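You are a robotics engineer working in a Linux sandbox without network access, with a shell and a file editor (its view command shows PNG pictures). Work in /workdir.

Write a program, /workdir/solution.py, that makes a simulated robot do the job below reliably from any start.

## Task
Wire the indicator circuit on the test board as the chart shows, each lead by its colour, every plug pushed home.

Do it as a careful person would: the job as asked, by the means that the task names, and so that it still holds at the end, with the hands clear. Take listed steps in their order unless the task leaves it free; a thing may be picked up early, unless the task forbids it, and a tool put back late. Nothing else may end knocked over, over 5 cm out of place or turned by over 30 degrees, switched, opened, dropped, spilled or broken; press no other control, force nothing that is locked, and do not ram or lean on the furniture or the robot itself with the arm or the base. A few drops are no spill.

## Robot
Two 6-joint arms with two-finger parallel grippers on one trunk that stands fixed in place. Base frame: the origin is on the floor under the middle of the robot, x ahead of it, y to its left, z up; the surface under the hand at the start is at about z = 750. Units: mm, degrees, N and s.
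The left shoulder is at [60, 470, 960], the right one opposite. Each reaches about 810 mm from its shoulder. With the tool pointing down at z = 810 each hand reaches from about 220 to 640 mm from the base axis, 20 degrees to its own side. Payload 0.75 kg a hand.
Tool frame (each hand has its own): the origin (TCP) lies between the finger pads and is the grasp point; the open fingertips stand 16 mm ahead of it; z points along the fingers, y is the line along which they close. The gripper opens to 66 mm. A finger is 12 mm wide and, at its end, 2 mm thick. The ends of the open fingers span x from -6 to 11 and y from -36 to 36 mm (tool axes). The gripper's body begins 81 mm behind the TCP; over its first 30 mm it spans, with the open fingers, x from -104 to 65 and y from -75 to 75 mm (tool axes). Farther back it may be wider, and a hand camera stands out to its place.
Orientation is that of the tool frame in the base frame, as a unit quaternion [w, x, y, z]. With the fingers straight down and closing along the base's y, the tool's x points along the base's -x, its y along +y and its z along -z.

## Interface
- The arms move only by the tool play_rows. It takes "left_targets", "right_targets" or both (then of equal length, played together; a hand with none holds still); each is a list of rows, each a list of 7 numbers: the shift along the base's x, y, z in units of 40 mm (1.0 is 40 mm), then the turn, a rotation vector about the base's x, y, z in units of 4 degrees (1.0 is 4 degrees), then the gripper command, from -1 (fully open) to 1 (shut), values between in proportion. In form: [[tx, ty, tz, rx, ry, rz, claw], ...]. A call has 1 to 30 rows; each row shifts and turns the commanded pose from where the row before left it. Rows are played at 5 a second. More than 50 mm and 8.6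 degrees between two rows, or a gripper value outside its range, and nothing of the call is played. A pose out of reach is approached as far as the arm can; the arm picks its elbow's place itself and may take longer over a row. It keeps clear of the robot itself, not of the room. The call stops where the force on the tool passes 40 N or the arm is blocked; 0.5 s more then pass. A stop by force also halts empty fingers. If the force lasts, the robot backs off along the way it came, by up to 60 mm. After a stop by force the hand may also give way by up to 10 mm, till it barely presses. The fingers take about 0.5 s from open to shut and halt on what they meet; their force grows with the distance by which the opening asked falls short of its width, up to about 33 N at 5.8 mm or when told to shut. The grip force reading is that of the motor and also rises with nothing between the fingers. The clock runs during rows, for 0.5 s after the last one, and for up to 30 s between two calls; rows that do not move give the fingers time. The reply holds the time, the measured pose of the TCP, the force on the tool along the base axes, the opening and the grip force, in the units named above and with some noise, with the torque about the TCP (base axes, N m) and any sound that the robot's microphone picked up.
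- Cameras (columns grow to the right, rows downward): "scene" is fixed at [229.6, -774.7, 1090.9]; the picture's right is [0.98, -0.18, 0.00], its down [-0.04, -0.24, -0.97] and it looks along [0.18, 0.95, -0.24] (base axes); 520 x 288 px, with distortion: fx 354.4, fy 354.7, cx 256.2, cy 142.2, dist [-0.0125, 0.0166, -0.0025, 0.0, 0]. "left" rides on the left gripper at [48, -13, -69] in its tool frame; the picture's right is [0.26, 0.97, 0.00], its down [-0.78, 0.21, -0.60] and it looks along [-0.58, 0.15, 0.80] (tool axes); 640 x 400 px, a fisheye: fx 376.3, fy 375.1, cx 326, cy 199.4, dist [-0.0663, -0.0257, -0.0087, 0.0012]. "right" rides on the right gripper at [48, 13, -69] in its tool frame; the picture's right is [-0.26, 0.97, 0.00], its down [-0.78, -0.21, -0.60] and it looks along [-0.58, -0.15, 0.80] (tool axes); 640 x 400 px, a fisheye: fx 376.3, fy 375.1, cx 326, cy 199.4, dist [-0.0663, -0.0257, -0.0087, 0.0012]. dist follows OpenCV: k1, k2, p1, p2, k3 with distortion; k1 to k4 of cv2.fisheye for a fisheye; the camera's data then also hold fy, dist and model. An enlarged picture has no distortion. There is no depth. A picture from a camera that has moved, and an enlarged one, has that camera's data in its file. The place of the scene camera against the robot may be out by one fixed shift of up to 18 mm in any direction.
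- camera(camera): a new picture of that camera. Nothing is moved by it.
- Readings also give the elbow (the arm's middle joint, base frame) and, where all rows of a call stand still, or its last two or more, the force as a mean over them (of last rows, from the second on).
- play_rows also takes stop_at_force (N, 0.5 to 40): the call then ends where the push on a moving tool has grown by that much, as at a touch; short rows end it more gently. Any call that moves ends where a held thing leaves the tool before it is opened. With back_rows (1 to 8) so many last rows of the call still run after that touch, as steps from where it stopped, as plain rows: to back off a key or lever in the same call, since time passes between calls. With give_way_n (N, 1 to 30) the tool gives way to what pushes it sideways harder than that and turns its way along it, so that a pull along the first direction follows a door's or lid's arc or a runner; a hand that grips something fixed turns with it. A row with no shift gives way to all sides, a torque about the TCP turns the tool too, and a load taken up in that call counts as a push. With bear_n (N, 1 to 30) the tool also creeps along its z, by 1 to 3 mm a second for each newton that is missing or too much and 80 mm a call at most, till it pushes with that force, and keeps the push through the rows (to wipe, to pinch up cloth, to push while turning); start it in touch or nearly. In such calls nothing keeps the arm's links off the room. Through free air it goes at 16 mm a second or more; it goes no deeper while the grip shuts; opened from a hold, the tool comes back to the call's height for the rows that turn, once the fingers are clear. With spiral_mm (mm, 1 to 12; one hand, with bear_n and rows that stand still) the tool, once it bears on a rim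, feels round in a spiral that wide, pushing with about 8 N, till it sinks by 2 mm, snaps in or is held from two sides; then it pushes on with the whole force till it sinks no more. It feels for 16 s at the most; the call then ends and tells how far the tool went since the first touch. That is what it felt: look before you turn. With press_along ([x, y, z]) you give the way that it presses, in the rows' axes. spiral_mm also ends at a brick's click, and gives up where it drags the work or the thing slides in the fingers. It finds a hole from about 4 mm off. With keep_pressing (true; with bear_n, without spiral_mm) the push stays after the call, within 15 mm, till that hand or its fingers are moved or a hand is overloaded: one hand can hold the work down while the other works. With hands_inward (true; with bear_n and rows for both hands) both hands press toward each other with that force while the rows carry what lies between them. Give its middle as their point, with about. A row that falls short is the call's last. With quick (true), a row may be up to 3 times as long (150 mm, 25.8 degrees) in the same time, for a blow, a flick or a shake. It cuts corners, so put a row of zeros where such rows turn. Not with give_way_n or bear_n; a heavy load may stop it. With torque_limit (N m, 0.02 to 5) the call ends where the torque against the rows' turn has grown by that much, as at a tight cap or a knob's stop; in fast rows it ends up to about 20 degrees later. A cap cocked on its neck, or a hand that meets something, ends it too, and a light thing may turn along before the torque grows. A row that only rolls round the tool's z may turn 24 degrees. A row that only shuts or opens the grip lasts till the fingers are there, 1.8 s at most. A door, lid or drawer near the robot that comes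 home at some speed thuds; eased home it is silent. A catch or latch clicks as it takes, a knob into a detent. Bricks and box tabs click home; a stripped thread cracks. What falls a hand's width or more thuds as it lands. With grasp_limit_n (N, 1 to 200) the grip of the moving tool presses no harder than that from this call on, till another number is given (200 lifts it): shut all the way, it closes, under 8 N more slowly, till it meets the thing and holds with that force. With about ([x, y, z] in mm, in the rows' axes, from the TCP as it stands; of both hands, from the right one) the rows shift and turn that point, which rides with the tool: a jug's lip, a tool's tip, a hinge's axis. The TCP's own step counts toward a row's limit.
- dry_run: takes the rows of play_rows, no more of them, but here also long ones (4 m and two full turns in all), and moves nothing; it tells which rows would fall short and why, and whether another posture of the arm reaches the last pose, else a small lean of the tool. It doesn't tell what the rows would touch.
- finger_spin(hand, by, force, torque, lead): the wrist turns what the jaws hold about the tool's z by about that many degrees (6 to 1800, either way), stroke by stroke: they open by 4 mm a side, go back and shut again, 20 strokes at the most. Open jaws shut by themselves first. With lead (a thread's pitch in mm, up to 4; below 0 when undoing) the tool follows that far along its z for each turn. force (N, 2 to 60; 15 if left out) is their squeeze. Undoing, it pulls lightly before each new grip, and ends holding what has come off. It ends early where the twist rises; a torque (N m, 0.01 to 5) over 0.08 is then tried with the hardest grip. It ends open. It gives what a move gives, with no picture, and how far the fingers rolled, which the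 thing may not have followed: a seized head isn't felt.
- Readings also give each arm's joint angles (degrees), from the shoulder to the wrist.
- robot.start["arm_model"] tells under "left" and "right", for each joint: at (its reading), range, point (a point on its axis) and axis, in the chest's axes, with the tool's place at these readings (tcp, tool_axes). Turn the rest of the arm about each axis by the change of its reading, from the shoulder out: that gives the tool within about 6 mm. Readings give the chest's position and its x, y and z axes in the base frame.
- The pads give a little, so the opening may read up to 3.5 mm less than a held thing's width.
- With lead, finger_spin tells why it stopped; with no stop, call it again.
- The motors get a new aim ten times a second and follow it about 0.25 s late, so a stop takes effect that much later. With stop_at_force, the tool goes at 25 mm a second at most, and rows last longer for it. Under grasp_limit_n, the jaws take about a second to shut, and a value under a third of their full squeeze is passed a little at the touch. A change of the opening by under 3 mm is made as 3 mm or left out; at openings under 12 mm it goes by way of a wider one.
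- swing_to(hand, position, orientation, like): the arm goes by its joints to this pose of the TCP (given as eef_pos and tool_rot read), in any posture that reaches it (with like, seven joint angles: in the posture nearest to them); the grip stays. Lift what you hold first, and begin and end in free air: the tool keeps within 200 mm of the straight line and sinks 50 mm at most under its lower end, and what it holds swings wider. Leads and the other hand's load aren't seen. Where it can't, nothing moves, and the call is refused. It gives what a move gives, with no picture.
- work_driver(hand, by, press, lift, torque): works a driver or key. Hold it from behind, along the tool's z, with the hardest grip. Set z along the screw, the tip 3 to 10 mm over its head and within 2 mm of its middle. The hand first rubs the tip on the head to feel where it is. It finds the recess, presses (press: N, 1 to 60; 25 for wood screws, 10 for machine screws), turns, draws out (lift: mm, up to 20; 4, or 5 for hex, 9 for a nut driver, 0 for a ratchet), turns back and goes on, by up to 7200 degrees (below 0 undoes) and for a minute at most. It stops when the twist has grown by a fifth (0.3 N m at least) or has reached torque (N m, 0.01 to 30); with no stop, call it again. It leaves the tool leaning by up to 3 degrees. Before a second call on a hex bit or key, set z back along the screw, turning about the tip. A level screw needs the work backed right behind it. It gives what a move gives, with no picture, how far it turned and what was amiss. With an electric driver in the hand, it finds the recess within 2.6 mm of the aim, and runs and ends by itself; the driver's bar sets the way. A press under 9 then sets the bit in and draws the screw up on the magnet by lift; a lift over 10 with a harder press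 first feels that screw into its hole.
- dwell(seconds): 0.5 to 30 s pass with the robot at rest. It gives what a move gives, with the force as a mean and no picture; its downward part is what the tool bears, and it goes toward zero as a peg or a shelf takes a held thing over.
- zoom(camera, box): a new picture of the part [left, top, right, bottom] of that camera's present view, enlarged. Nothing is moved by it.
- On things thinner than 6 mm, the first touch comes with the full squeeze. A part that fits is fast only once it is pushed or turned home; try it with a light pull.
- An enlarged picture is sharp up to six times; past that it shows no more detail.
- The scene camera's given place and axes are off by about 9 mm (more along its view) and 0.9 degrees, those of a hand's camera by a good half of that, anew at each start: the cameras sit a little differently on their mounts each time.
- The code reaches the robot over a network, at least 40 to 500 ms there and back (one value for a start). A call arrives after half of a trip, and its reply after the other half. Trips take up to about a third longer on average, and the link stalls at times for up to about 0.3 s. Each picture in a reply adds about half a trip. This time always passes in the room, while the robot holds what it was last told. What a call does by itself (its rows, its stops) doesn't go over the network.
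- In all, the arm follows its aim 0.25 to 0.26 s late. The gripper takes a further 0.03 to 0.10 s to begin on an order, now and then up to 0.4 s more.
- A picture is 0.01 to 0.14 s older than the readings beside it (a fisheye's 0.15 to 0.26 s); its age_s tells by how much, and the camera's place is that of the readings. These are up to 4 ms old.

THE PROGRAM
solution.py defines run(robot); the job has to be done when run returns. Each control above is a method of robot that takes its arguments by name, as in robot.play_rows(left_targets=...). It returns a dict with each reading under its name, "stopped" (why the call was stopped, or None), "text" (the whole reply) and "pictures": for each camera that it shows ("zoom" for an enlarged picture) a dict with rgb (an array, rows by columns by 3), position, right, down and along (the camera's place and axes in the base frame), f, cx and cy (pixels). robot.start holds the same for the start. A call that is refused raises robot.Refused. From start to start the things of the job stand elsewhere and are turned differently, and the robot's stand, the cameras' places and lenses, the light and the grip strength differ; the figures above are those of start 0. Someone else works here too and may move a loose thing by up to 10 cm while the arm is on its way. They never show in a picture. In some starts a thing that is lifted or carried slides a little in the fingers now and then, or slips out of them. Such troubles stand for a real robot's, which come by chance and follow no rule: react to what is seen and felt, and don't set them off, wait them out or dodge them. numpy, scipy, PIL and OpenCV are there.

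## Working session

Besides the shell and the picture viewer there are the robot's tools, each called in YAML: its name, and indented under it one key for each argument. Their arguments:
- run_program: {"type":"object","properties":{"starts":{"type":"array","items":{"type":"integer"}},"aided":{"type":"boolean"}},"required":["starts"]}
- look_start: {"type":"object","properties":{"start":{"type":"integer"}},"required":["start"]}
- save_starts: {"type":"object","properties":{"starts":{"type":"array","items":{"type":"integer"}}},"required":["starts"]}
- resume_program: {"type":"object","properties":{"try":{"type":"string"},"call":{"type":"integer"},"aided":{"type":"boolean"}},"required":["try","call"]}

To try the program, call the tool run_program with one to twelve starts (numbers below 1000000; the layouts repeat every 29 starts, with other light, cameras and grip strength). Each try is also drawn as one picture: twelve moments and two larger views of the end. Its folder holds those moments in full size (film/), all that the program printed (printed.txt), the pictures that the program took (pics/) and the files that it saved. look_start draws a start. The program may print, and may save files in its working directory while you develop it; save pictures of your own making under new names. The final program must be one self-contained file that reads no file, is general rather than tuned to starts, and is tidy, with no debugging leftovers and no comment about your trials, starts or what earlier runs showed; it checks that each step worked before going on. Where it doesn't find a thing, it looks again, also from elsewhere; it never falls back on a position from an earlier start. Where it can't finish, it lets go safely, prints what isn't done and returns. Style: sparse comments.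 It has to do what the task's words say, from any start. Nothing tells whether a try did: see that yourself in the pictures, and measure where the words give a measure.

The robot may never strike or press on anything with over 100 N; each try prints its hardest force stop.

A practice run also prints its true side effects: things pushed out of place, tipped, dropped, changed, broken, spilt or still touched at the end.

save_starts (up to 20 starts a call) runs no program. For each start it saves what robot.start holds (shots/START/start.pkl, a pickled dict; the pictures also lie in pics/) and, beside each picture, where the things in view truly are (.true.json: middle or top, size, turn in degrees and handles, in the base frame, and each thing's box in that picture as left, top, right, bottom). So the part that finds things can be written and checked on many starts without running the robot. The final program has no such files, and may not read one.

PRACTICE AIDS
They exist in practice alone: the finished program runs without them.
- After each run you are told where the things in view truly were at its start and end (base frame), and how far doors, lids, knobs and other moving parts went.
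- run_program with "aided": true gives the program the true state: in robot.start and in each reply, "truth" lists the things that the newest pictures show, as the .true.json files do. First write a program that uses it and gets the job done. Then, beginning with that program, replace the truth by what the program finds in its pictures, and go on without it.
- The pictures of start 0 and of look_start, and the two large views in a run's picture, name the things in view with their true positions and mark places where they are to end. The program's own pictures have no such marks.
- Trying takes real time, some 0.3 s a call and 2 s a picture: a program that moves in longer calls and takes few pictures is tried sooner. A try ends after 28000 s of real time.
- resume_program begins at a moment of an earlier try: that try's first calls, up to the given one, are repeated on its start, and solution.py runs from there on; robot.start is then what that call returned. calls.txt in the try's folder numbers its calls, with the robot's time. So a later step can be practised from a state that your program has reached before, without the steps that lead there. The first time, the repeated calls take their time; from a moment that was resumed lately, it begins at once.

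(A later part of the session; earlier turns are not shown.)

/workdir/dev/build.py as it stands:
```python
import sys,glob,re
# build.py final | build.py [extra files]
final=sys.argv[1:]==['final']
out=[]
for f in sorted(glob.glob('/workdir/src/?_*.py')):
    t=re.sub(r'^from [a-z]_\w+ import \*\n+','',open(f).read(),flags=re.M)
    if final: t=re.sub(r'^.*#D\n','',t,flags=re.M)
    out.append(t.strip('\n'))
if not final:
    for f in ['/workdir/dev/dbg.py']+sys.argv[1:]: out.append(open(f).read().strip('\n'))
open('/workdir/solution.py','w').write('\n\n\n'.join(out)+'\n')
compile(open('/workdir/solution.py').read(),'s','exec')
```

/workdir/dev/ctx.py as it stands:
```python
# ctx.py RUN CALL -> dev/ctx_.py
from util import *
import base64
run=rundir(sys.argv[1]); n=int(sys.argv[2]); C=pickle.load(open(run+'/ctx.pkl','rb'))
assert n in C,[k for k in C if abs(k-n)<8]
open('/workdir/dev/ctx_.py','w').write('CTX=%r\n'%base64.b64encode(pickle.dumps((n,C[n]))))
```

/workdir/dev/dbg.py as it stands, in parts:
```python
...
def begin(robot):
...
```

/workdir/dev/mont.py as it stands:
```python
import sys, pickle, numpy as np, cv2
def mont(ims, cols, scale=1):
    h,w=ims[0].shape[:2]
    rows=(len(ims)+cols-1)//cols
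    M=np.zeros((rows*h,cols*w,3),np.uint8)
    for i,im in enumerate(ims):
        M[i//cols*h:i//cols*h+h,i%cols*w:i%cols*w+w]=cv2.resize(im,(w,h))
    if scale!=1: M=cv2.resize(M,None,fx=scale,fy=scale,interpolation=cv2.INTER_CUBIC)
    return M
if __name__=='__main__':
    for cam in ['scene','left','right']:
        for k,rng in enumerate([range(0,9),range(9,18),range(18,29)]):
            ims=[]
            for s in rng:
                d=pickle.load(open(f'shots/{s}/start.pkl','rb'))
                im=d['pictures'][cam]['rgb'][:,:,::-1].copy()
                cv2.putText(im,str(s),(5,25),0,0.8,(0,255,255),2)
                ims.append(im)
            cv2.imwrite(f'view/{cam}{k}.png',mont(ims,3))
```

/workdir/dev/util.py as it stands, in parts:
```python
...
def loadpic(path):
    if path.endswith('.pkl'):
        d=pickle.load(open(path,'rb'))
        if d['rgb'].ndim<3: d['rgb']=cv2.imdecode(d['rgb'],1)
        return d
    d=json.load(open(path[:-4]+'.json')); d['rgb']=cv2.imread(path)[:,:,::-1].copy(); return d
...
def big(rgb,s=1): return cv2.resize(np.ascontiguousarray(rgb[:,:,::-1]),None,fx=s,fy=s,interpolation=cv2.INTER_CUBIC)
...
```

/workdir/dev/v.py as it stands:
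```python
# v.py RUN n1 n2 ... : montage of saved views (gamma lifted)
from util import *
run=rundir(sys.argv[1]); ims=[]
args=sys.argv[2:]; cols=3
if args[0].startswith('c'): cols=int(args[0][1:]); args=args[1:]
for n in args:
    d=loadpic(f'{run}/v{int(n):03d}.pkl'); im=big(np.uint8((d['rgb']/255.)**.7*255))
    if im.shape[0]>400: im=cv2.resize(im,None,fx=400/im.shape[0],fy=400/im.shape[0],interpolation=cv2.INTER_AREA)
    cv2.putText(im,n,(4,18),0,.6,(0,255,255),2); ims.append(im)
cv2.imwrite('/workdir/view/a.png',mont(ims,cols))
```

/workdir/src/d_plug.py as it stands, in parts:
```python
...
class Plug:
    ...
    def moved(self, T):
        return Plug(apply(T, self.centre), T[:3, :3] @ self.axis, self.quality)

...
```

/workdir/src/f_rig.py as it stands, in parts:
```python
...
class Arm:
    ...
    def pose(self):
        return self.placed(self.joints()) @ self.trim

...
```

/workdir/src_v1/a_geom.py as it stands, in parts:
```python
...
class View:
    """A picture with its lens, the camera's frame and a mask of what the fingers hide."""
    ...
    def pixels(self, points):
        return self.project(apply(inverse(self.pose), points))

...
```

run_program:
  starts: [0,3]
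  aided: true

```text
start 0: the program ran to its end; ended at 1763 s after 1469 calls; force stops 0; side effects: none; picture: runs/025_start0/film.png
truly, at the start (base frame, mm): red lead middle [376.0, -19.0, 753.0]; red plug middle [369.0, 161.0, 756.0], turned 7.0 degrees; red plug middle [354.0, -197.0, 756.0], turned -10.0 degrees; yellow lead middle [274.0, -49.0, 753.0]; yellow plug middle [256.0, 130.0, 756.0], turned 8.0 degrees; yellow plug middle [262.0, -228.0, 756.0], turned -7.0 degrees; blue lead middle [423.0, 84.0, 753.0]; blue plug middle [377.0, 258.0, 756.0], turned 17.0 degrees; blue plug middle [440.0, -95.0, 756.0], turned 2.0 degrees; green lead middle [337.0, 10.0, 753.0]; green plug middle [336.0, 190.0, 756.0], turned 4.0 degrees; green plug middle [308.0, -167.0, 756.0], turned -11.0 degrees
truly, at the end (base frame, mm): red lead middle [522.0, 59.0, 884.0]; red plug middle [523.0, 162.0, 804.0], turned 29.0 degrees; red plug middle [523.0, -62.0, 804.0], turned 2.0 degrees; yellow lead middle [506.0, -192.0, 847.0]; yellow plug middle [523.0, -174.0, 804.0], turned 12.0 degrees; yellow plug middle [523.0, -110.0, 804.0], turned -35.0 degrees; blue lead middle [533.0, -79.0, 834.0]; blue plug middle [523.0, -222.0, 804.0], turned 76.0 degrees; blue plug middle [523.0, 50.0, 804.0], turned 1.0 degrees; green lead middle [514.0, 80.0, 894.0]; green plug middle [523.0, 114.0, 804.0], turned 33.0 degrees; green plug middle [523.0, 2.0, 804.0], turned 17.0 degrees
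truly, parts that move: rear wheel turns from 0 (shut) to 360 (open) degrees: 0 at the start, 0 to 0 on the way, 0 at the end
seated 8 troubles 17 relays 1 calls 1469

start 3: the program ran to its end; ended at 1355 s after 920 calls; force stops 0; side effects: none; picture: runs/025_start3/film.png
truly, at the start (base frame, mm): red lead middle [416.0, 104.0, 754.0]; red plug middle [408.0, 281.0, 756.0], turned 1.0 degrees; red plug middle [392.0, -71.0, 757.0], turned 23.0 degrees; yellow lead middle [307.0, 114.0, 753.0]; yellow plug middle [298.0, 294.0, 756.0], turned 5.0 degrees; yellow plug middle [286.0, -64.0, 756.0], turned -10.0 degrees; blue lead middle [421.0, 69.0, 753.0]; blue plug middle [377.0, 241.0, 756.0], turned 11.0 degrees; blue plug middle [434.0, -108.0, 756.0], turned 5.0 degrees; green lead middle [394.0, -31.0, 753.0]; green plug middle [359.0, 141.0, 756.0], turned 14.0 degrees; green plug middle [373.0, -205.0, 756.0], turned -7.0 degrees
truly, at the end (base frame, mm): red lead middle [526.0, 89.0, 882.0]; red plug middle [523.0, 212.0, 804.0], turned -5.0 degrees; red plug middle [523.0, -12.0, 804.0], turned -57.0 degrees; yellow lead middle [514.0, -112.0, 893.0]; yellow plug middle [523.0, -60.0, 804.0], turned -14.0 degrees; yellow plug middle [523.0, -124.0, 804.0], turned -17.0 degrees; blue lead middle [530.0, -38.0, 866.0]; blue plug middle [523.0, 100.0, 804.0], turned 0.0 degrees; blue plug middle [523.0, -172.0, 804.0], turned -57.0 degrees; green lead middle [532.0, 141.0, 884.0]; green plug middle [523.0, 164.0, 804.0], turned -3.0 degrees; green plug middle [523.0, 52.0, 804.0], turned 21.0 degrees
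seated 8 troubles 5 relays 2 calls 920
```

```bash
cd /workdir/runs; grep -E '^(==|!!|stands|load\?|plugs)' 025_start0/log.txt | cut -c1-170; echo; grep -E '^(==|!!|stands|load\?|plugs)' 025_start3/log.txt | cut -c1-170
```

```text
plugs blue [([385.0, 256.0, 755.0], 100, np.float64(1.0)), ([445.0, -91.0, 757.0], -79, np.float64(0.99))]
== blue [445. -91. 757.] -79 2 left 38 8.2 30
plugs blue [([383.0, 259.0, 760.0], 135, np.float64(1.0))]
== relay blue [383. 259. 760.] 135 left 20 [294. -80. 756.] -151 7.8 135
plugs blue [([299.0, -79.0, 754.0], -135, np.float64(0.98))]
== blue [299. -79. 754.] -135 7 right 32 3.7 170
!! blue a blue plug has slid in the fingers 196
== put down blue right [ 294. -105.  756.] -147 197
plugs blue [([296.0, -108.0, 761.0], -165, np.float64(0.98))]
== blue [ 296. -108.  761.] -165 7 right 38 0.1 212
plugs red [([358.0, -191.0, 748.0], -93, np.float64(1.0)), ([375.0, 158.0, 749.0], 87, np.float64(1.0))]
== red [ 358. -191.  748.] -93 4 right 38 0.3 308
!! again 11.3 [ 2.    0.28 -0.  ]
!! again 14.2 [-0.89 -0.06  0.  ]
!! again 13.0 [ 2.    0.06 -0.  ]
!! again 14.0 [-0.38 -0.02  0.  ]
!! again 11.1 [ 2.    0.19 -0.  ]
!! red a red plug would not go into its socket 546
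== put down red right [ 421. -205.  756.] -83 548
plugs red [([379.0, 158.0, 750.0], 83, np.float64(1.0)), ([418.0, -202.0, 752.0], -101, np.float64(1.0))]
== red [ 418. -202.  752.] -101 4 right 38 0.3 568
!! again 13.1 [ 1.99  0.05 -0.  ]
!! again 13.4 [ 1.22  0.04 -0.  ]
!! again 14.1 [-0.55 -0.    0.  ]
plugs red [([370.0, 162.0, 754.0], 131, np.float64(1.0))]
== red [370. 162. 754.] 131 0 left 38 0.2 737
!! again 11.6 [ 2.   -0.19 -0.  ]
!! again 14.0 [-0.38  0.02  0.  ]
plugs green [([312.0, -162.0, 754.0], -96, np.float64(1.0)), ([343.0, 188.0, 755.0], 85, np.float64(1.0))]
== green [ 312. -162.  754.] -96 3 right 38 0.3 872
!! again 4.3 [0. 0. 0.]
!! again 3.8 [0. 0. 0.]
!! green a green plug has slid in the fingers 1055
== put down green right [ 396. -180.  756.] -82 1057
plugs green [([345.0, 183.0, 754.0], 84, np.float64(1.0)), ([395.0, -176.0, 752.0], -99, np.float64(1.0))]
== green [ 395. -176.  752.] -99 3 right 38 0.3 1080
!! again 4.3 [0. 0. 0.]
plugs green [([325.0, 195.0, 759.0], 141, np.float64(1.0))]
== green [325. 195. 759.] 141 1 left 38 0.2 1207
plugs yellow [([257.0, 126.0, 746.0], 93, np.float64(1.0)), ([263.0, -223.0, 748.0], -89, np.float64(1.0))]
== yellow [257. 126. 746.] 93 6 right 38 0.3 1265
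!! again 14.1 [-0.62 -0.02  0.  ]
plugs yellow [([278.0, -248.0, 754.0], -178, np.float64(1.0))]
== yellow [ 278. -248.  754.] -178 5 right 38 0.1 1370
stands 536 red [ 0.1 -0.3 -0.4] 0.72 (array([523., 162., 804.]), 1)
stands 538 green [0.1 0.5 0.5] 0.67 (array([523., 114., 804.]), 1)
stands 540 blue [-0.   0.2  0.1] 0.81 (array([523.,  50., 804.]), 1)
stands 542 green [ 0.1  0.4 -0.2] 0.94 (array([523.,   2., 804.]), 1)
stands 544 red [-0.2  0.   0.2] 0.77 (array([523., -62., 804.]), 0)
stands 546 yellow [0.1 0.1 0.3] 0.74 (array([ 523., -110.,  804.]), 1)
stands 548 yellow [ 0.1  0.2 -0. ] 0.9 (array([ 523., -174.,  804.]), 1)
stands 550 blue [0.1 0.7 0. ] 0.81 (array([ 523., -222.,  804.]), 1)

plugs blue [([430.0, -109.0, 756.0], -80, np.float64(1.0)), ([373.0, 236.0, 757.0], 101, np.float64(1.0))]
== blue [373. 236. 757.] 101 2 left 38 8.5 28
!! again 14.0 [-0.47  0.03  0.  ]
plugs blue [([429.0, -119.0, 755.0], -128, np.float64(1.0))]
== relay blue [ 429. -119.  755.] -128 right 20 [ 309. -108.  756.] -136 3.5 130
plugs blue [([309.0, -105.0, 757.0], -139, np.float64(1.0))]
== blue [ 309. -105.  757.] -139 7 right 38 0.1 170
plugs red [([405.0, 281.0, 747.0], 87, np.float64(1.0)), ([387.0, -71.0, 748.0], -95, np.float64(1.0))]
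== red [405. 281. 747.] 87 0 left 38 0.5 257
plugs red [([391.0, -66.0, 747.0], -116, np.float64(0.99))]
== red [391. -66. 747.] -116 4 left 38 0.2 324
plugs green [([369.0, -206.0, 752.0], -94, np.float64(1.0)), ([355.0, 136.0, 754.0], 104, np.float64(1.0))]
== green [ 369. -206.  752.] -94 3 right 38 2.4 379
!! again 4.5 [0. 0. 0.]
plugs green [([360.0, 156.0, 759.0], 177, np.float64(0.98))]
== relay green [360. 156. 759.] 177 left 20 [312. 192. 756.] 146 1.0 528
plugs green [([309.0, 191.0, 759.0], 157, np.float64(0.99))]
== green [309. 191. 759.] 157 1 left 38 0.2 561
!! again 11.1 [ 2.   -0.05 -0.  ]
!! again 5.7 [ 2.   -0.05 -0.  ]
!! again 14.1 [-0.42  0.02  0.  ]
plugs yellow [([277.0, -64.0, 746.0], -91, np.float64(1.0)), ([292.0, 293.0, 749.0], 88, np.float64(0.88))]
== yellow [292. 293. 749.] 88 5 left 38 2.1 757
plugs yellow [([277.0, -86.0, 753.0], 163, np.float64(0.97))]
== yellow [277. -86. 753.] 163 6 right 38 0.2 823
stands 337 red [ 0.   0.4 -0.2] 0.74 (array([523., 212., 804.]), 0)
stands 339 green [-0.   0.5  0.1] 0.83 (array([523., 164., 804.]), 1)
stands 341 blue [ 0.   0.3 -0.2] 0.84 (array([523., 100., 804.]), 0)
stands 343 green [ 0.2  0.4 -0.2] 0.94 (array([523.,  52., 804.]), 1)
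stands 345 red [-0.1  0.4  0.1] 0.72 (array([523., -12., 804.]), 0)
stands 347 yellow [-0.1  0.7  0.2] 0.7 (array([523., -60., 804.]), 0)
stands 349 yellow [-0.   0.2 -0.2] 0.92 (array([ 523., -124.,  804.]), 1)
stands 351 blue [0.  0.5 0. ] 0.95 (array([ 523., -172.,  804.]), 1)
```

```bash
cd /workdir/runs && ls -la --time-style=full-iso 025_start0/v001.pkl 025_start0/v550.pkl 025_start3/v001.pkl 025_start3/v351.pkl | awk '{print $7,$9}'; awk '/^== red \[ 358/{f=1} f{print; n++} n>50{exit}' 025_start0/log.txt | cut -c1-190
```

```text
18:14:10.724482432 025_start0/v001.pkl
18:36:05.685607932 025_start0/v550.pkl
18:14:10.733497625 025_start3/v001.pkl
18:28:25.095746007 025_start3/v351.pkl
== red [ 358. -191.  748.] -93 4 right 38 0.3 308
seen 104 [ 360.53 -196.71  754.03] [-0.03 -1.   -0.08] 0.93 (array([ 354., -197.,  756.]), 90)
close 105 [ 360.   -195.58  756.13] [-0.04 -1.    0.  ] 0.9
close 106 [ 359.45 -195.6   755.96] [-0.04 -1.    0.01] 0.9
close 107 [ 359.8  -195.66  755.66] [-0.04 -1.    0.01] 0.9
touch [8.9 7.1 6.9 6.9 6.9] [-6.0, -6.0, 10.3]
down [-0.63 -0.23  3.85]
held 108 11.0 [-0.62 -0.39 13.43] 52.1 0.96
110 c332 tip [-70.3  -8.2  13.5] mid [-70.6  -8.1] load [-0.1 -0.2 12.2] 52.3 0.84 508/595 ([453, -70, 831], 2)
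112 c335 tip [ 1.1 -0.1 14.5] mid [ 0.6 -0.2] load [ 0.1 -0.2 12. ] 51.2 0.86 307/365 ([524, -62, 832], 1)
114 c338 tip [0.3 0.1 8.1] mid [ 0.3 -0. ] load [ 0.  -0.2 12. ] 51.5 0.82 299/376 ([523, -62, 825], 1)
116 c349 tip [-0.6  0.8 -0.1] mid [0.1 0.5] load [ 0.  -0.2 12. ] 52.4 0.79 349/395 ([523, -61, 817], 1)
118 c355 tip [ 0.3 -0.2 -0. ] mid [ 0.9 -0.5] load [-0.  -0.3 12.1] 52.3 0.79 345/392 ([524, -62, 818], 1)
touch [5.  5.5 5.6 5.2] [-4.5, -3.8, 5.3]
120 c360 tip [ 1.2 -0.3 -0. ] mid [ 1.7 -0.4] load [-0.  -0.4 12.1] 52.3 0.79 348/392 ([524, -62, 818], 1)
   F [-0. -0. -8.] 0 off [-0.8 -1.   1. ] 
122 c363 tip [-0.6 -0.3 -2.5] mid [-0.6 -0.1] load [-0.  -0.3 12.1] 52.2 0.79 354/395 ([522, -62, 815], 1)
   F [-0. -0. -8.] 0 off [ 0.2 -0.2 -0.3] 
124 c366 tip [-0.6 -0.5 -2.5] mid [-0.8 -0.4] load [-0.  -0.4 12.1] 52.2 0.78 354/396 ([522, -62, 815], 2)
!! again 11.3 [ 2.    0.28 -0.  ]
126 c370 tip [-1.  -1.2 11.2] mid [-1.6 -1.4] load [ 0.1 -0.1 12. ] 51.1 0.81 332/379 ([521, -63, 829], 2)
128 c373 tip [ 0.8  0.5 16.2] mid [0.8 0.8] load [ 0.  -0.3 12.1] 51.1 0.85 287/355 ([524, -61, 834], 1)
130 c376 tip [1.4 1.5 8.9] mid [1.  1.2] load [ 0.2 -0.1 11.5] 50.4 0.86 314/369 ([524, -61, 825], 1)
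132 c387 tip [3.2 0.1 0.4] mid [ 3.4 -0.2] load [-0.1 -0.2 12.2] 51.6 0.83 337/384 ([526, -62, 818], 1)
134 c398 tip [2.5 0.1 0.4] mid [ 3.9 -0.4] load [-0.2 -0.2 12.3] 51.7 0.81 337/388 ([526, -62, 818], 2)
touch [5.4 5.4 5.3 5.2] [-4.1, -5.5, 14.5]
136 c403 tip [ 2.5 -0.1  0.3] mid [ 3.7 -0.5] load [-0.2 -0.4 12.3] 51.7 0.8 337/388 ([526, -62, 818], 2)
   F [-0. -0. -8.] 0 off [-1.1 -2.8  1.8] 
138 c406 tip [2.6 0.4 0.3] mid [2.  0.3] load [-0.1 -0.3 12.2] 51.5 0.76 352/397 ([525, -62, 818], 2)
!! again 14.2 [-0.89 -0.06  0.  ]
140 c410 tip [-6.8  5.6  3.4] mid [-6.7  5.2] load [-0.1 -0.2 12.1] 51.6 0.81 385/438 ([516, -57, 821], 1)
142 c413 tip [-4.6  0.7 10. ] mid [-4.3  0.6] load [-0.  -0.1 12. ] 51.6 0.76 359/401 ([519, -62, 828], 0)
144 c416 tip [-0.3  1.4 14.1] mid [-0.6  1.4] load [ 0.  -0.1 12. ] 51.1 0.81 325/369 ([522, -61, 832], 1)
146 c427 tip [-3.5 -1.   1.6] mid [-0.8 -0.7] load [ 0.  -0.2 12.3] 57.3 0.82 347/391 ([522, -63, 819], 1)
148 c433 tip [-0.2  0.1  3.2] mid [1.2 0.1] load [ 0.3 -0.2 11.8] 55.3 0.85 332/377 ([525, -62, 821], 2)
150 c440 tip [-0.1  0.3  1.7] mid [0.4 0.3] load [ 0.3 -0.1 11.5] 53.3 0.85 338/385 ([524, -62, 819], 1)
touch [6.7 5.9 4.5 4.5 4.4 4.4] [-10.3, -9.0, 12.2]
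152 c447 tip [ 0.1  0.1 -0.1] mid [0.4 0.3] load [ 0.3 -0.2 11.5] 53.3 0.81 334/382 ([524, -62, 817], 1)
   F [-0. -0. -8.] 0 off [-0.1 -0.8  0.3] 
154 c450 tip [-0.5 -0.1 -0.8] mid [-0.7  0.2] load [ 0.3 -0.3 11.5] 53.3 0.79 335/386 ([522, -62, 815], 2)
!! again 13.0 [ 2.    0.06 -0.  ]
156 c454 tip [-1.9 -1.7  7.9] mid [-2.2 -1.4] load [-0.1 -0.2 12. ] 51.8 0.68 339/386 ([520, -64, 825], 2)
158 c457 tip [ 0.4 -0.2 11.8] mid [ 0.2 -0. ] load [ 0.  -0.2 12. ] 51.5 0.8 321/363 ([523, -62, 830], 1)
160 c460 tip [ 3.6  0.4 13.2] mid [3.6 0.2] load [ 0.  -0.2 12. ] 51.5 0.8 292/347 ([526, -62, 831], 0)
162 c465 tip [ 0.9 -0.4  2.9] mid [ 1.7 -0.2] load [ 0.3 -0.2 11.6] 52.5 0.89 336/381 ([525, -62, 820], 0)
164 c476 tip [0.8 0.2 1.3] mid [3.2 0.3] load [-0.  -0.2 12.2] 56.1 0.89 333/382 ([526, -62, 819], 0)
166 c484 tip [2.5 0.3 2.2] mid [3.6 0.3] load [ 0.3 -0.2 11.6] 53.9 0.88 325/373 ([527, -62, 820], 0)
touch [7.2 7.2 6.1 5.6 5.6 5.3] [-5.8, -7.1, 8.4]
168 c491 tip [3.3 0.1 0.3] mid [4.2 0.2] load [ 0.3 -0.3 11.6] 53.8 0.8 325/374 ([528, -62, 818], 1)
   F [-0. -0. -8.] 0 off [-0.  -2.2  0.5] 
170 c494 tip [3.9 0.3 0.1] mid [3.6 0.3] load [ 0.3 -0.2 11.6] 53.8 0.77 327/377 ([527, -62, 818], 3)
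```

```bash
cd /workdir/runs && awk '/^== green \[ 312/{f=1} f{print; n++} n>52{exit}' 025_start0/log.txt | cut -c1-170 | tail -46
```

```text
held 320 11.0 [-0.3  -0.49 13.31] 54.1 0.97
322 c896 tip [-68.2  -5.9  18.6] mid [-68.9  -5.6] load [ 0.1 -0.3 12.4] 54.0 0.89 358/484 ([454, -4, 835], 3)
324 c899 tip [ 0.  -2.2  9.3] mid [ 0.3 -2.1] load [ 0.1 -0.3 12.4] 54.2 0.86 253/310 ([523, 0, 827], 1)
326 c902 tip [ 1.6 -0.6  8.2] mid [ 2.3 -0.6] load [ 0.  -0.4 12.6] 55.7 0.81 244/305 ([524, 1, 826], 1)
328 c913 tip [-0.6  0.   3.2] mid [1.5 0.1] load [ 0.  -0.4 13. ] 58.0 0.79 220/327 ([523, 1, 820], 0)
touch [ 8.2  7.8  5.5  4.7  4.1  3.3  2.5  1.9  1.6  1.  -2.2] [-9.1, -11.1, 10.6]
330 c925 tip [-1.   0.2 -7.7] mid [0.8 0.3] load [-0.1 -0.4 12.9] 57.9 0.79 281/339 ([523, 2, 810], 1)
   F [ -2.4  -0.8 -19. ] 0 off [ 0.2 -4.   0.4] 
332 c928 tip [-0.6  0.2 -9. ] mid [-0.9 -0.6] load [-0.2 -0.3 12.9] 58.0 0.79 281/342 ([522, 2, 809], 4)
   F [  1.    1.2 -19. ] 0 off [-1.6  0.7  0.7] 
334 c931 tip [-0.3  0.2 -9.1] mid [-0.7 -0.3] load [-0.2 -0.3 12.9] 57.9 0.8 274/338 ([522, 2, 809], 4)
   F [  2.9   1.6 -19. ] 1 off [-0.7  0.8 -0.2] 
336 c934 tip [-0.3  0.1 -9.1] mid [-0.4 -0.2] load [-0.2 -0.3 12.9] 57.9 0.81 275/337 ([522, 2, 809], 4)
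   F [  3.3   1.8 -19. ] 2 off [-0.3  0.2  0. ] 
338 c937 tip [-0.4 -0.  -9.2] mid [-0.5 -0.1] load [-0.3 -0.4 12.9] 57.9 0.8 274/337 ([522, 2, 809], 4)
   F [  4.    1.5 -19. ] 3 off [-0.   0.2 -0.2] 
340 c940 tip [-0.4  0.  -9.2] mid [-0.5 -0.1] load [-0.3 -0.4 12.9] 57.9 0.8 275/337 ([522, 2, 809], 4)
   F [  4.2   1.5 -19. ] 4 off [ 0.   0.2 -0.1] 
342 c943 tip [-0.  -0.1 -9.5] mid [-0.1 -0.2] load [-0.4 -0.4 12.8] 57.9 0.8 273/337 ([522, 2, 808], 4)
   F [  3.2   1.7 -19. ] 5 off [ 0.1  0.1 -0. ] 
344 c946 tip [-0.6  0.1 -9.5] mid [-0.6 -0.1] load [-0.6 -0.3 12.7] 57.9 0.76 274/338 ([522, 2, 808], 4)
!! again 4.3 [0. 0. 0.]
346 c953 tip [ 4.8  6.8 19.7] mid [3.9 8. ] load [-0.8 -0.3 13. ] 59.5 0.81 189/247 ([526, 10, 837], 6)
348 c956 tip [-3.2  1.1  6.2] mid [-3.8  1.4] load [-0.8 -0.3 12.9] 58.5 0.88 263/336 ([518, 3, 824], 3)
350 c959 tip [-0.4 -0.4  7.5] mid [-0.3 -0.5] load [-0.8 -0.3 12.9] 58.3 0.87 208/318 ([523, 2, 827], 2)
352 c970 tip [1.1 1.2 4.5] mid [1.3 0.6] load [-0.8 -0.3 13. ] 58.3 0.89 262/322 ([523, 3, 822], 2)
354 c981 tip [-0.8  0.   1.2] mid [-0.3 -0.5] load [-0.7 -0.3 12.9] 58.1 0.9 287/345 ([522, 1, 819], 1)
356 c992 tip [-1.1 -1.   0.6] mid [ 0.2 -1.5] load [-0.7 -0.3 12.9] 59.8 0.9 285/344 ([522, 0, 818], 1)
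touch [5.6 5.6 4.3 4.3 3.9 3.8] [-5.4, -6.1, 6.6]
358 c999 tip [ 0.1  0.4 -1.3] mid [ 1.1 -0.4] load [-0.7 -0.3 12.9] 59.7 0.89 282/341 ([523, 2, 816], 2)
   F [-0. -0. -8.] 0 off [-1.4 -2.2  1.2] 
360 c1002 tip [-0.9 -0.  -3.6] mid [-1.1  0.1] load [-0.7 -0.3 12.9] 59.7 0.87 275/336 ([521, 2, 814], 4)
   F [  3.3  -0.2 -14. ] 0 off [ 0.3  0.4 -0.8] 
362 c1005 tip [-1.2  0.1 -7. ] mid [-1.2 -0.4] load [-0.7 -0.3 12.9] 59.7 0.81 274/339 ([521, 2, 811], 5)
   F [  5.9   1.2 -19. ] 0 off [-0.3  0.1 -0.4] 
364 c1008 tip [-0.8 -0.1 -7.2] mid [-0.8 -0.7] load [-0.7 -0.4 12.9] 59.6 0.81 277/340 ([521, 2, 811], 5)
   F [  6.6   3.  -19. ] 1 off [-0.5  0.1  0.3] 
366 c1011 tip [-1.1  0.  -7.4] mid [-1.1 -0.4] load [-0.7 -0.4 12.9] 59.6 0.83 273/340 ([521, 2, 810], 4)
   F [  7.    3.3 -19. ] 2 off [-0.2 -0.1 -0.1] 
368 c1014 tip [-0.9 -0.1 -7.9] mid [-1.  -0.3] load [-0.7 -0.4 12.8] 59.7 0.8 273/339 ([521, 2, 810], 4)
   F [  7.    3.3 -19. ] 3 off [ 0.1  0.2 -0.1] 
370 c1017 tip [-0.6 -0.  -8.1] mid [-0.6 -0.3] load [-0.8 -0.4 12.8] 59.7 0.83 272/337 ([521, 2, 810], 4)
   F [  6.8   3.2 -19. ] 4 off [ 0. -0. -0.] 
372 c1020 tip [-0.4 -0.  -8.8] mid [-0.4 -0.2] load [-0.9 -0.4 12.7] 59.7 0.79 266/337 ([522, 2, 809], 4)
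   F [  6.1   2.8 -19. ] 5 off [ 0.2  0.1 -0.1] 
374 c1023 tip [-0.6  0.1 -9.5] mid [-0.5 -0.2] load [-1.1 -0.4 12.7] 59.7 0.79 272/338 ([522, 2, 808], 3)
```

```bash
cd /workdir/dev && cat > calx.py <<'E'
from util import *
import collections
rows=[]
for f in sum([glob.glob(f'/workdir/runs/{int(r):03d}_*/cal.pkl') for r in sys.argv[1:]],[]):
    G=collections.defaultdict(list)
    for c,arm,i,n,mid,ax,t,tilt,lc,la,bare in pickle.load(open(f,'rb')):
        if bare and abs(mid[0])<12:
            p=mid+1.8*ax; ty=t[1]-p[1]
            G[(c,arm,i)].append((p[0]-(t[0]-523), p[2]-(t[2]-793), ty, lc[2], np.degrees(np.arccos(-ax[2])), tilt))
    for k,v in G.items():
        v=np.array(v); print(f.split('/')[-2],k,len(v),'dx %.2f+-%.2f dz %.2f y %.2f tilt est %.1f true %.1f'%(v[:,0].mean(),v[:,0].std(),v[:,1].mean(),v[:,2].mean(),v[:,4].mean(),v[:,5].mean()))
E
python3 calx.py 25; grep -h '^held' ../runs/025_*/log.txt | cut -c1-60; grep -h -B1 '^down' ../runs/025_start3/log.txt | grep -v '^--' | cut -c1-100 | paste - -
```

```text
025_start0 ('blue', 'left', 2) 5 dx 0.31+-0.34 dz 0.41 y 49.86 tilt est 2.4 true 1.2
025_start0 ('blue', 'right', 7) 6 dx 1.52+-0.41 dz 0.07 y -222.21 tilt est 1.8 true 3.8
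025_start0 ('red', 'right', 4) 47 dx -0.68+-1.13 dz 0.51 y -62.04 tilt est 1.7 true 1.3
025_start0 ('red', 'left', 0) 12 dx -1.01+-1.03 dz 0.51 y 162.14 tilt est 1.6 true 1.2
025_start0 ('green', 'right', 3) 21 dx 0.93+-0.64 dz 0.35 y 1.88 tilt est 1.7 true 2.5
025_start0 ('green', 'left', 1) 3 dx -1.13+-0.44 dz 0.91 y 113.92 tilt est 0.5 true 0.7
025_start0 ('yellow', 'right', 6) 8 dx 0.11+-0.25 dz 0.51 y -174.15 tilt est 0.6 true 1.5
025_start0 ('yellow', 'right', 5) 3 dx -0.16+-0.31 dz 0.27 y -110.11 tilt est 0.6 true 0.7
025_start3 ('blue', 'left', 2) 9 dx 0.17+-0.75 dz 0.34 y 99.67 tilt est 2.0 true 1.6
025_start3 ('blue', 'right', 7) 4 dx 0.70+-0.39 dz 0.26 y -172.16 tilt est 0.5 true 1.2
025_start3 ('red', 'left', 0) 3 dx -0.43+-0.69 dz 0.48 y 212.28 tilt est 2.1 true 1.7
025_start3 ('red', 'left', 4) 3 dx 0.19+-0.45 dz 0.27 y -12.21 tilt est 1.2 true 0.7
025_start3 ('green', 'right', 3) 8 dx 0.90+-0.34 dz 0.64 y 51.77 tilt est 1.1 true 1.8
025_start3 ('green', 'left', 1) 19 dx -0.52+-0.52 dz 0.81 y 163.93 tilt est 1.6 true 0.9
025_start3 ('yellow', 'left', 5) 3 dx -0.65+-0.08 dz 0.60 y -60.06 tilt est 0.9 true 0.7
025_start3 ('yellow', 'right', 6) 3 dx 0.31+-0.11 dz 0.44 y -124.25 tilt est 0.6 true 1.3
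held 17 10.9 [ 0.27  0.21 10.38] 52.0 0.79
held 55 11.0 [ 4.02  0.07 11.23] 73.6 0.66
held 61 11.0 [ 0.99 -0.52 12.71] 67.4 0.88
held 69 11.0 [ 1.02 -0.19 11.06] 44.3 0.7
held 108 11.0 [-0.62 -0.39 13.43] 52.1 0.96
held 197 11.0 [-0.28 -0.38 13.36] 53.6 0.96
held 265 11.0 [ 1.12  0.34 12.59] 52.8 0.95
held 320 11.0 [-0.3  -0.49 13.31] 54.1 0.97
held 395 10.9 [ 0.7  -0.45 13.35] 54.2 0.98
held 449 11.0 [ 0.38  0.32 12.74] 54.5 0.92
held 474 10.7 [-0.57 -0.22 12.54] 52.8 0.91
held 512 11.0 [ 0.97 -0.14 11.89] 54.2 0.71
held 16 11.2 [ 1.68  0.32 13.49] 53.6 0.97
held 58 11.2 [ 1.53  0.   10.02] 73.5 0.81
held 64 10.9 [ 3.08 -0.37 14.64] 55.5 0.94
held 95 11.2 [ 0.91  0.23 13.09] 51.8 0.94
held 119 11.2 [ 3.16 -0.03 12.23] 49.2 0.71
held 140 10.9 [ 1.27 -0.41 13.62] 53.5 0.94
held 204 10.9 [ 0.53  0.22 12.52] 66.6 0.69
held 210 11.2 [ 1.09  0.29 13.13] 51.2 0.96
held 289 10.9 [ 0.3   0.28 12.99] 51.8 0.89
held 315 11.2 [ 1.48 -0.31 13.23] 53.3 0.89
touch [9.2 6.5 5.1 4.8 4.7 4.3] [-8.4, 5.7, 14.5]	down [ 0.47 -0.45  1.32]
touch [4.3 4.2 4.2 4.1] [6.8, 4.2, 11.4]	down [ 0.34 -1.99  1.12]
touch [7.6 7.3 6.1 4.6 4.3 4.2 4.2] [-6.0, -6.9, 9.6]	down [0.83 2.58 1.22]
touch [10.1  8.   5.5  4.5  4.3  4.3] [-6.0, 3.9, 12.1]	down [0.07 0.68 1.28]
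touch [7.5 7.4 7.2 4.8 4.7 4.6 4.6] [1.0, 2.1, 6.7]	down [ 0.82 -0.44  1.62]
touch [8.7 7.4 5.7 5.7 5.6 5.5] [-7.5, -7.2, 12.4]	down [0.2  0.49 2.49]
touch [10.7  8.3  5.6  5.2  5.2  5.1] [-3.6, 4.3, 13.2]	down [-1.26 -0.39  2.14]
touch [6.3 5.4 5.4 5.4] [-6.6, 7.3, 9.7]	down [ 0.1  -0.77  2.36]
touch [8.6 7.  5.3 5.3 5.1 5.1] [-5.8, 5.2, 18.5]	down [-0.06  0.75  2.12]
touch [8.5 6.2 4.2 4.1 4.1 4.1] [-7.6, -7.9, 12.6]	down [0.58 0.99 1.14]
```

```bash
cd /workdir
cat > dev/x6.py <<'E'
def run(robot):
    rig = begin(robot)
    s = View(robot.camera(camera='scene')['pictures']['scene'])
    arm = [a for a in rig.arms if a.load is not None][0]
    c = s.pixels(arm.load.moved(arm.pose()).centre)
    for k, h in enumerate((53, 30)):
        r = robot.zoom(camera='scene', box=[int(v) for v in (*(c - h), *(c + h))])
        p = dict(r['pictures']['zoom']); p.update(truth=r.get('truth'), state=rig.state); pickle.dump(p, open(f'v{k+1:03d}.pkl', 'wb'))
        print({k: v for k, v in p.items() if k not in ('rgb', 'truth', 'state')}, p['rgb'].shape)
E
cd dev; grep -n -m3 -A9 '^== blue' ../runs/025_start0/log.txt | grep ' c[0-9]' | cut -c1-100; grep -E '^(2[0-9]|3[0-9]) c' ../runs/025_start0/log.txt | cut -c1-60 | head -5; python3 ctx.py 25/0 347 || true
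```

```text
10-19 c55 tip [-69.5  13.3  13.9] mid [-67.8  13.3] load [ 0.2  0.2 12.2] 54.6 0.79 505/603 ([455, 6
11-21 c58 tip [ 0.4  1.7 13.6] mid [0.3 1.5] load [ 0.4  0.3 12. ] 54.1 0.91 256/344 ([523, 51, 831]
55-63 c196 tip [-61.4  -0.1  26.4] mid [-62.5  -0.7] load [ 1.3 -0.4 11.8] 67.1 0.73 260/332 ([459, 
68-71 c235 tip [-55.9  -8.2  22. ] mid [-57.4  -8.5] load [ 0.5 -0.5 12.2] 43.1 0.76 386/417 ([464, 
69-73 c238 tip [-1.3 -0.5 11.5] mid [-1.1 -0.7] load [ 0.4 -0.5 12.4] 43.6 0.71 285/297 ([520, -223,
21 c58 tip [ 0.4  1.7 13.6] mid [0.3 1.5] load [ 0.4  0.3 12
23 c61 tip [1.3 1.  8.2] mid [0.9 1. ] load [ 0.6  0.3 11.7]
25 c72 tip [ 2.4 -0.2  1.4] mid [0.4 0. ] load [ 0.1  0.3 12
27 c83 tip [-1.2 -0.1 -0.5] mid [0.1 0.2] load [ 0.3  0.2 12
29 c94 tip [2.3 0.7 0.3] mid [0.7 1. ] load [ 0.1  0.4 12.4]
```

```bash
cd /workdir/dev && python3 ctx.py 25/0 59 && cd .. && python3 dev/build.py dev/ctx_.py dev/x6.py; python3 - <<'E'
import pickle,numpy as np
np.set_printoptions(precision=2,suppress=True)
for s in range(0,29,3):
    p=pickle.load(open(f'/workdir/shots/{s}/start.pkl','rb'))['pictures']['scene']; print(s,np.array(p['position']),np.array(p['along']),round(p['f']))
E
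```

```text
0 [ 229.6 -774.7 1090.9] [ 0.18  0.95 -0.24] 354
3 [ 209.7 -720.5 1144.7] [ 0.2   0.93 -0.31] 350
6 [ 292.1 -700.7 1341.6] [ 0.1   0.82 -0.57] 339
9 [ 245.6 -652.  1419.3] [ 0.17  0.74 -0.65] 342
12 [ 193.3 -786.6 1113.5] [ 0.21  0.94 -0.27] 352
15 [  76.9 -641.9 1366.3] [ 0.49  0.67 -0.56] 350
18 [ 161.3 -806.  1141.7] [ 0.28  0.9  -0.33] 382
21 [ 200.8 -657.1 1389.9] [ 0.29  0.74 -0.6 ] 349
24 [ 274.1 -887.6 1158.2] [ 0.12  0.94 -0.32] 357
27 [ 258.2 -147.8 1709.5] [ 0.18  0.32 -0.93] 382
```

resume_program:
  try: "025_start0"
  call: 59
  aided: true

```text
start 0: the program ran to its end; ended at 131 s after 3 calls; force stops 0; side effects: tb blue lead b is still touched; picture: runs/026_start0/film.png
truly, at the start (base frame, mm): red lead middle [376.0, -19.0, 753.0]; red plug middle [369.0, 161.0, 756.0], turned 7.0 degrees; red plug middle [354.0, -197.0, 756.0], turned -10.0 degrees; yellow lead middle [274.0, -49.0, 753.0]; yellow plug middle [256.0, 130.0, 756.0], turned 8.0 degrees; yellow plug middle [262.0, -228.0, 756.0], turned -7.0 degrees; blue lead middle [423.0, 84.0, 753.0]; blue plug middle [377.0, 258.0, 756.0], turned 17.0 degrees; blue plug middle [440.0, -95.0, 756.0], turned 2.0 degrees; green lead middle [337.0, 10.0, 753.0]; green plug middle [336.0, 190.0, 756.0], turned 4.0 degrees; green plug middle [308.0, -167.0, 756.0], turned -11.0 degrees
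truly, at the end (base frame, mm): red lead middle [376.0, -19.0, 753.0]; red plug middle [369.0, 161.0, 756.0], turned 7.0 degrees; red plug middle [354.0, -197.0, 756.0], turned -10.0 degrees; yellow lead middle [274.0, -49.0, 753.0]; yellow plug middle [256.0, 130.0, 756.0], turned 8.0 degrees; yellow plug middle [262.0, -228.0, 756.0], turned -7.0 degrees; blue lead middle [484.0, 154.0, 830.0]; blue plug middle [372.0, 261.0, 756.0], turned 45.0 degrees; blue plug middle [524.0, 51.0, 826.0], turned -6.0 degrees; green lead middle [337.0, 10.0, 753.0]; green plug middle [336.0, 190.0, 756.0], turned 4.0 degrees; green plug middle [308.0, -167.0, 756.0], turned -11.0 degrees
{'position': array([ 229.6, -774.7, 1090.9]), 'right': array([ 0.98, -0.18,  0.  ]), 'down': array([-0.04, -0.24, -0.97]), 'along': array([ 0.18,  0.95, -0.24]), 'f': 964.3, 'cx': 107.8, 'cy': 95.6, 'age_s': 0.065} (289, 520, 3)
{'position': array([ 229.6, -774.7, 1090.9]), 'right': array([ 0.98, -0.18,  0.  ]), 'down': array([-0.04, -0.24, -0.97]), 'along': array([ 0.18,  0.95, -0.24]), 'f': 1703.7, 'cx': -8.7, 'cy': 58.6, 'age_s': 0.064} (289, 520, 3)
```

```bash
cd /workdir/dev && python3 - <<'E'
from util import *
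out=[]
for s in range(29):
    p=pickle.load(open(f'/workdir/shots/{s}/start.pkl','rb'))['pictures']['scene']; out.append(np.array(p['position']).round().astype(int).tolist())
print(out)
ims=[big(loadpic(f'/workdir/runs/026_start0/v00{k}.pkl')['rgb'],2) for k in (1,2)]
cv2.imwrite('/workdir/view/a.png',mont(ims,2))
E
```

```text
[[230, -775, 1091], [265, -712, 1187], [241, -490, 1473], [210, -720, 1145], [23, -719, 1160], [168, -630, 1440], [292, -701, 1342], [77, -703, 1234], [281, -669, 1369], [246, -652, 1419], [210, -756, 1111], [96, -710, 1091], [193, -787, 1114], [127, -720, 1218], [275, -658, 1210], [77, -642, 1366], [143, -631, 1387], [133, -559, 1525], [161, -806, 1142], [174, -575, 1482], [110, -760, 1093], [201, -657, 1390], [92, -825, 1138], [245, -667, 1376], [274, -888, 1158], [47, -730, 1106], [90, -691, 1376], [258, -148, 1710], [87, 697, 1082]]
```

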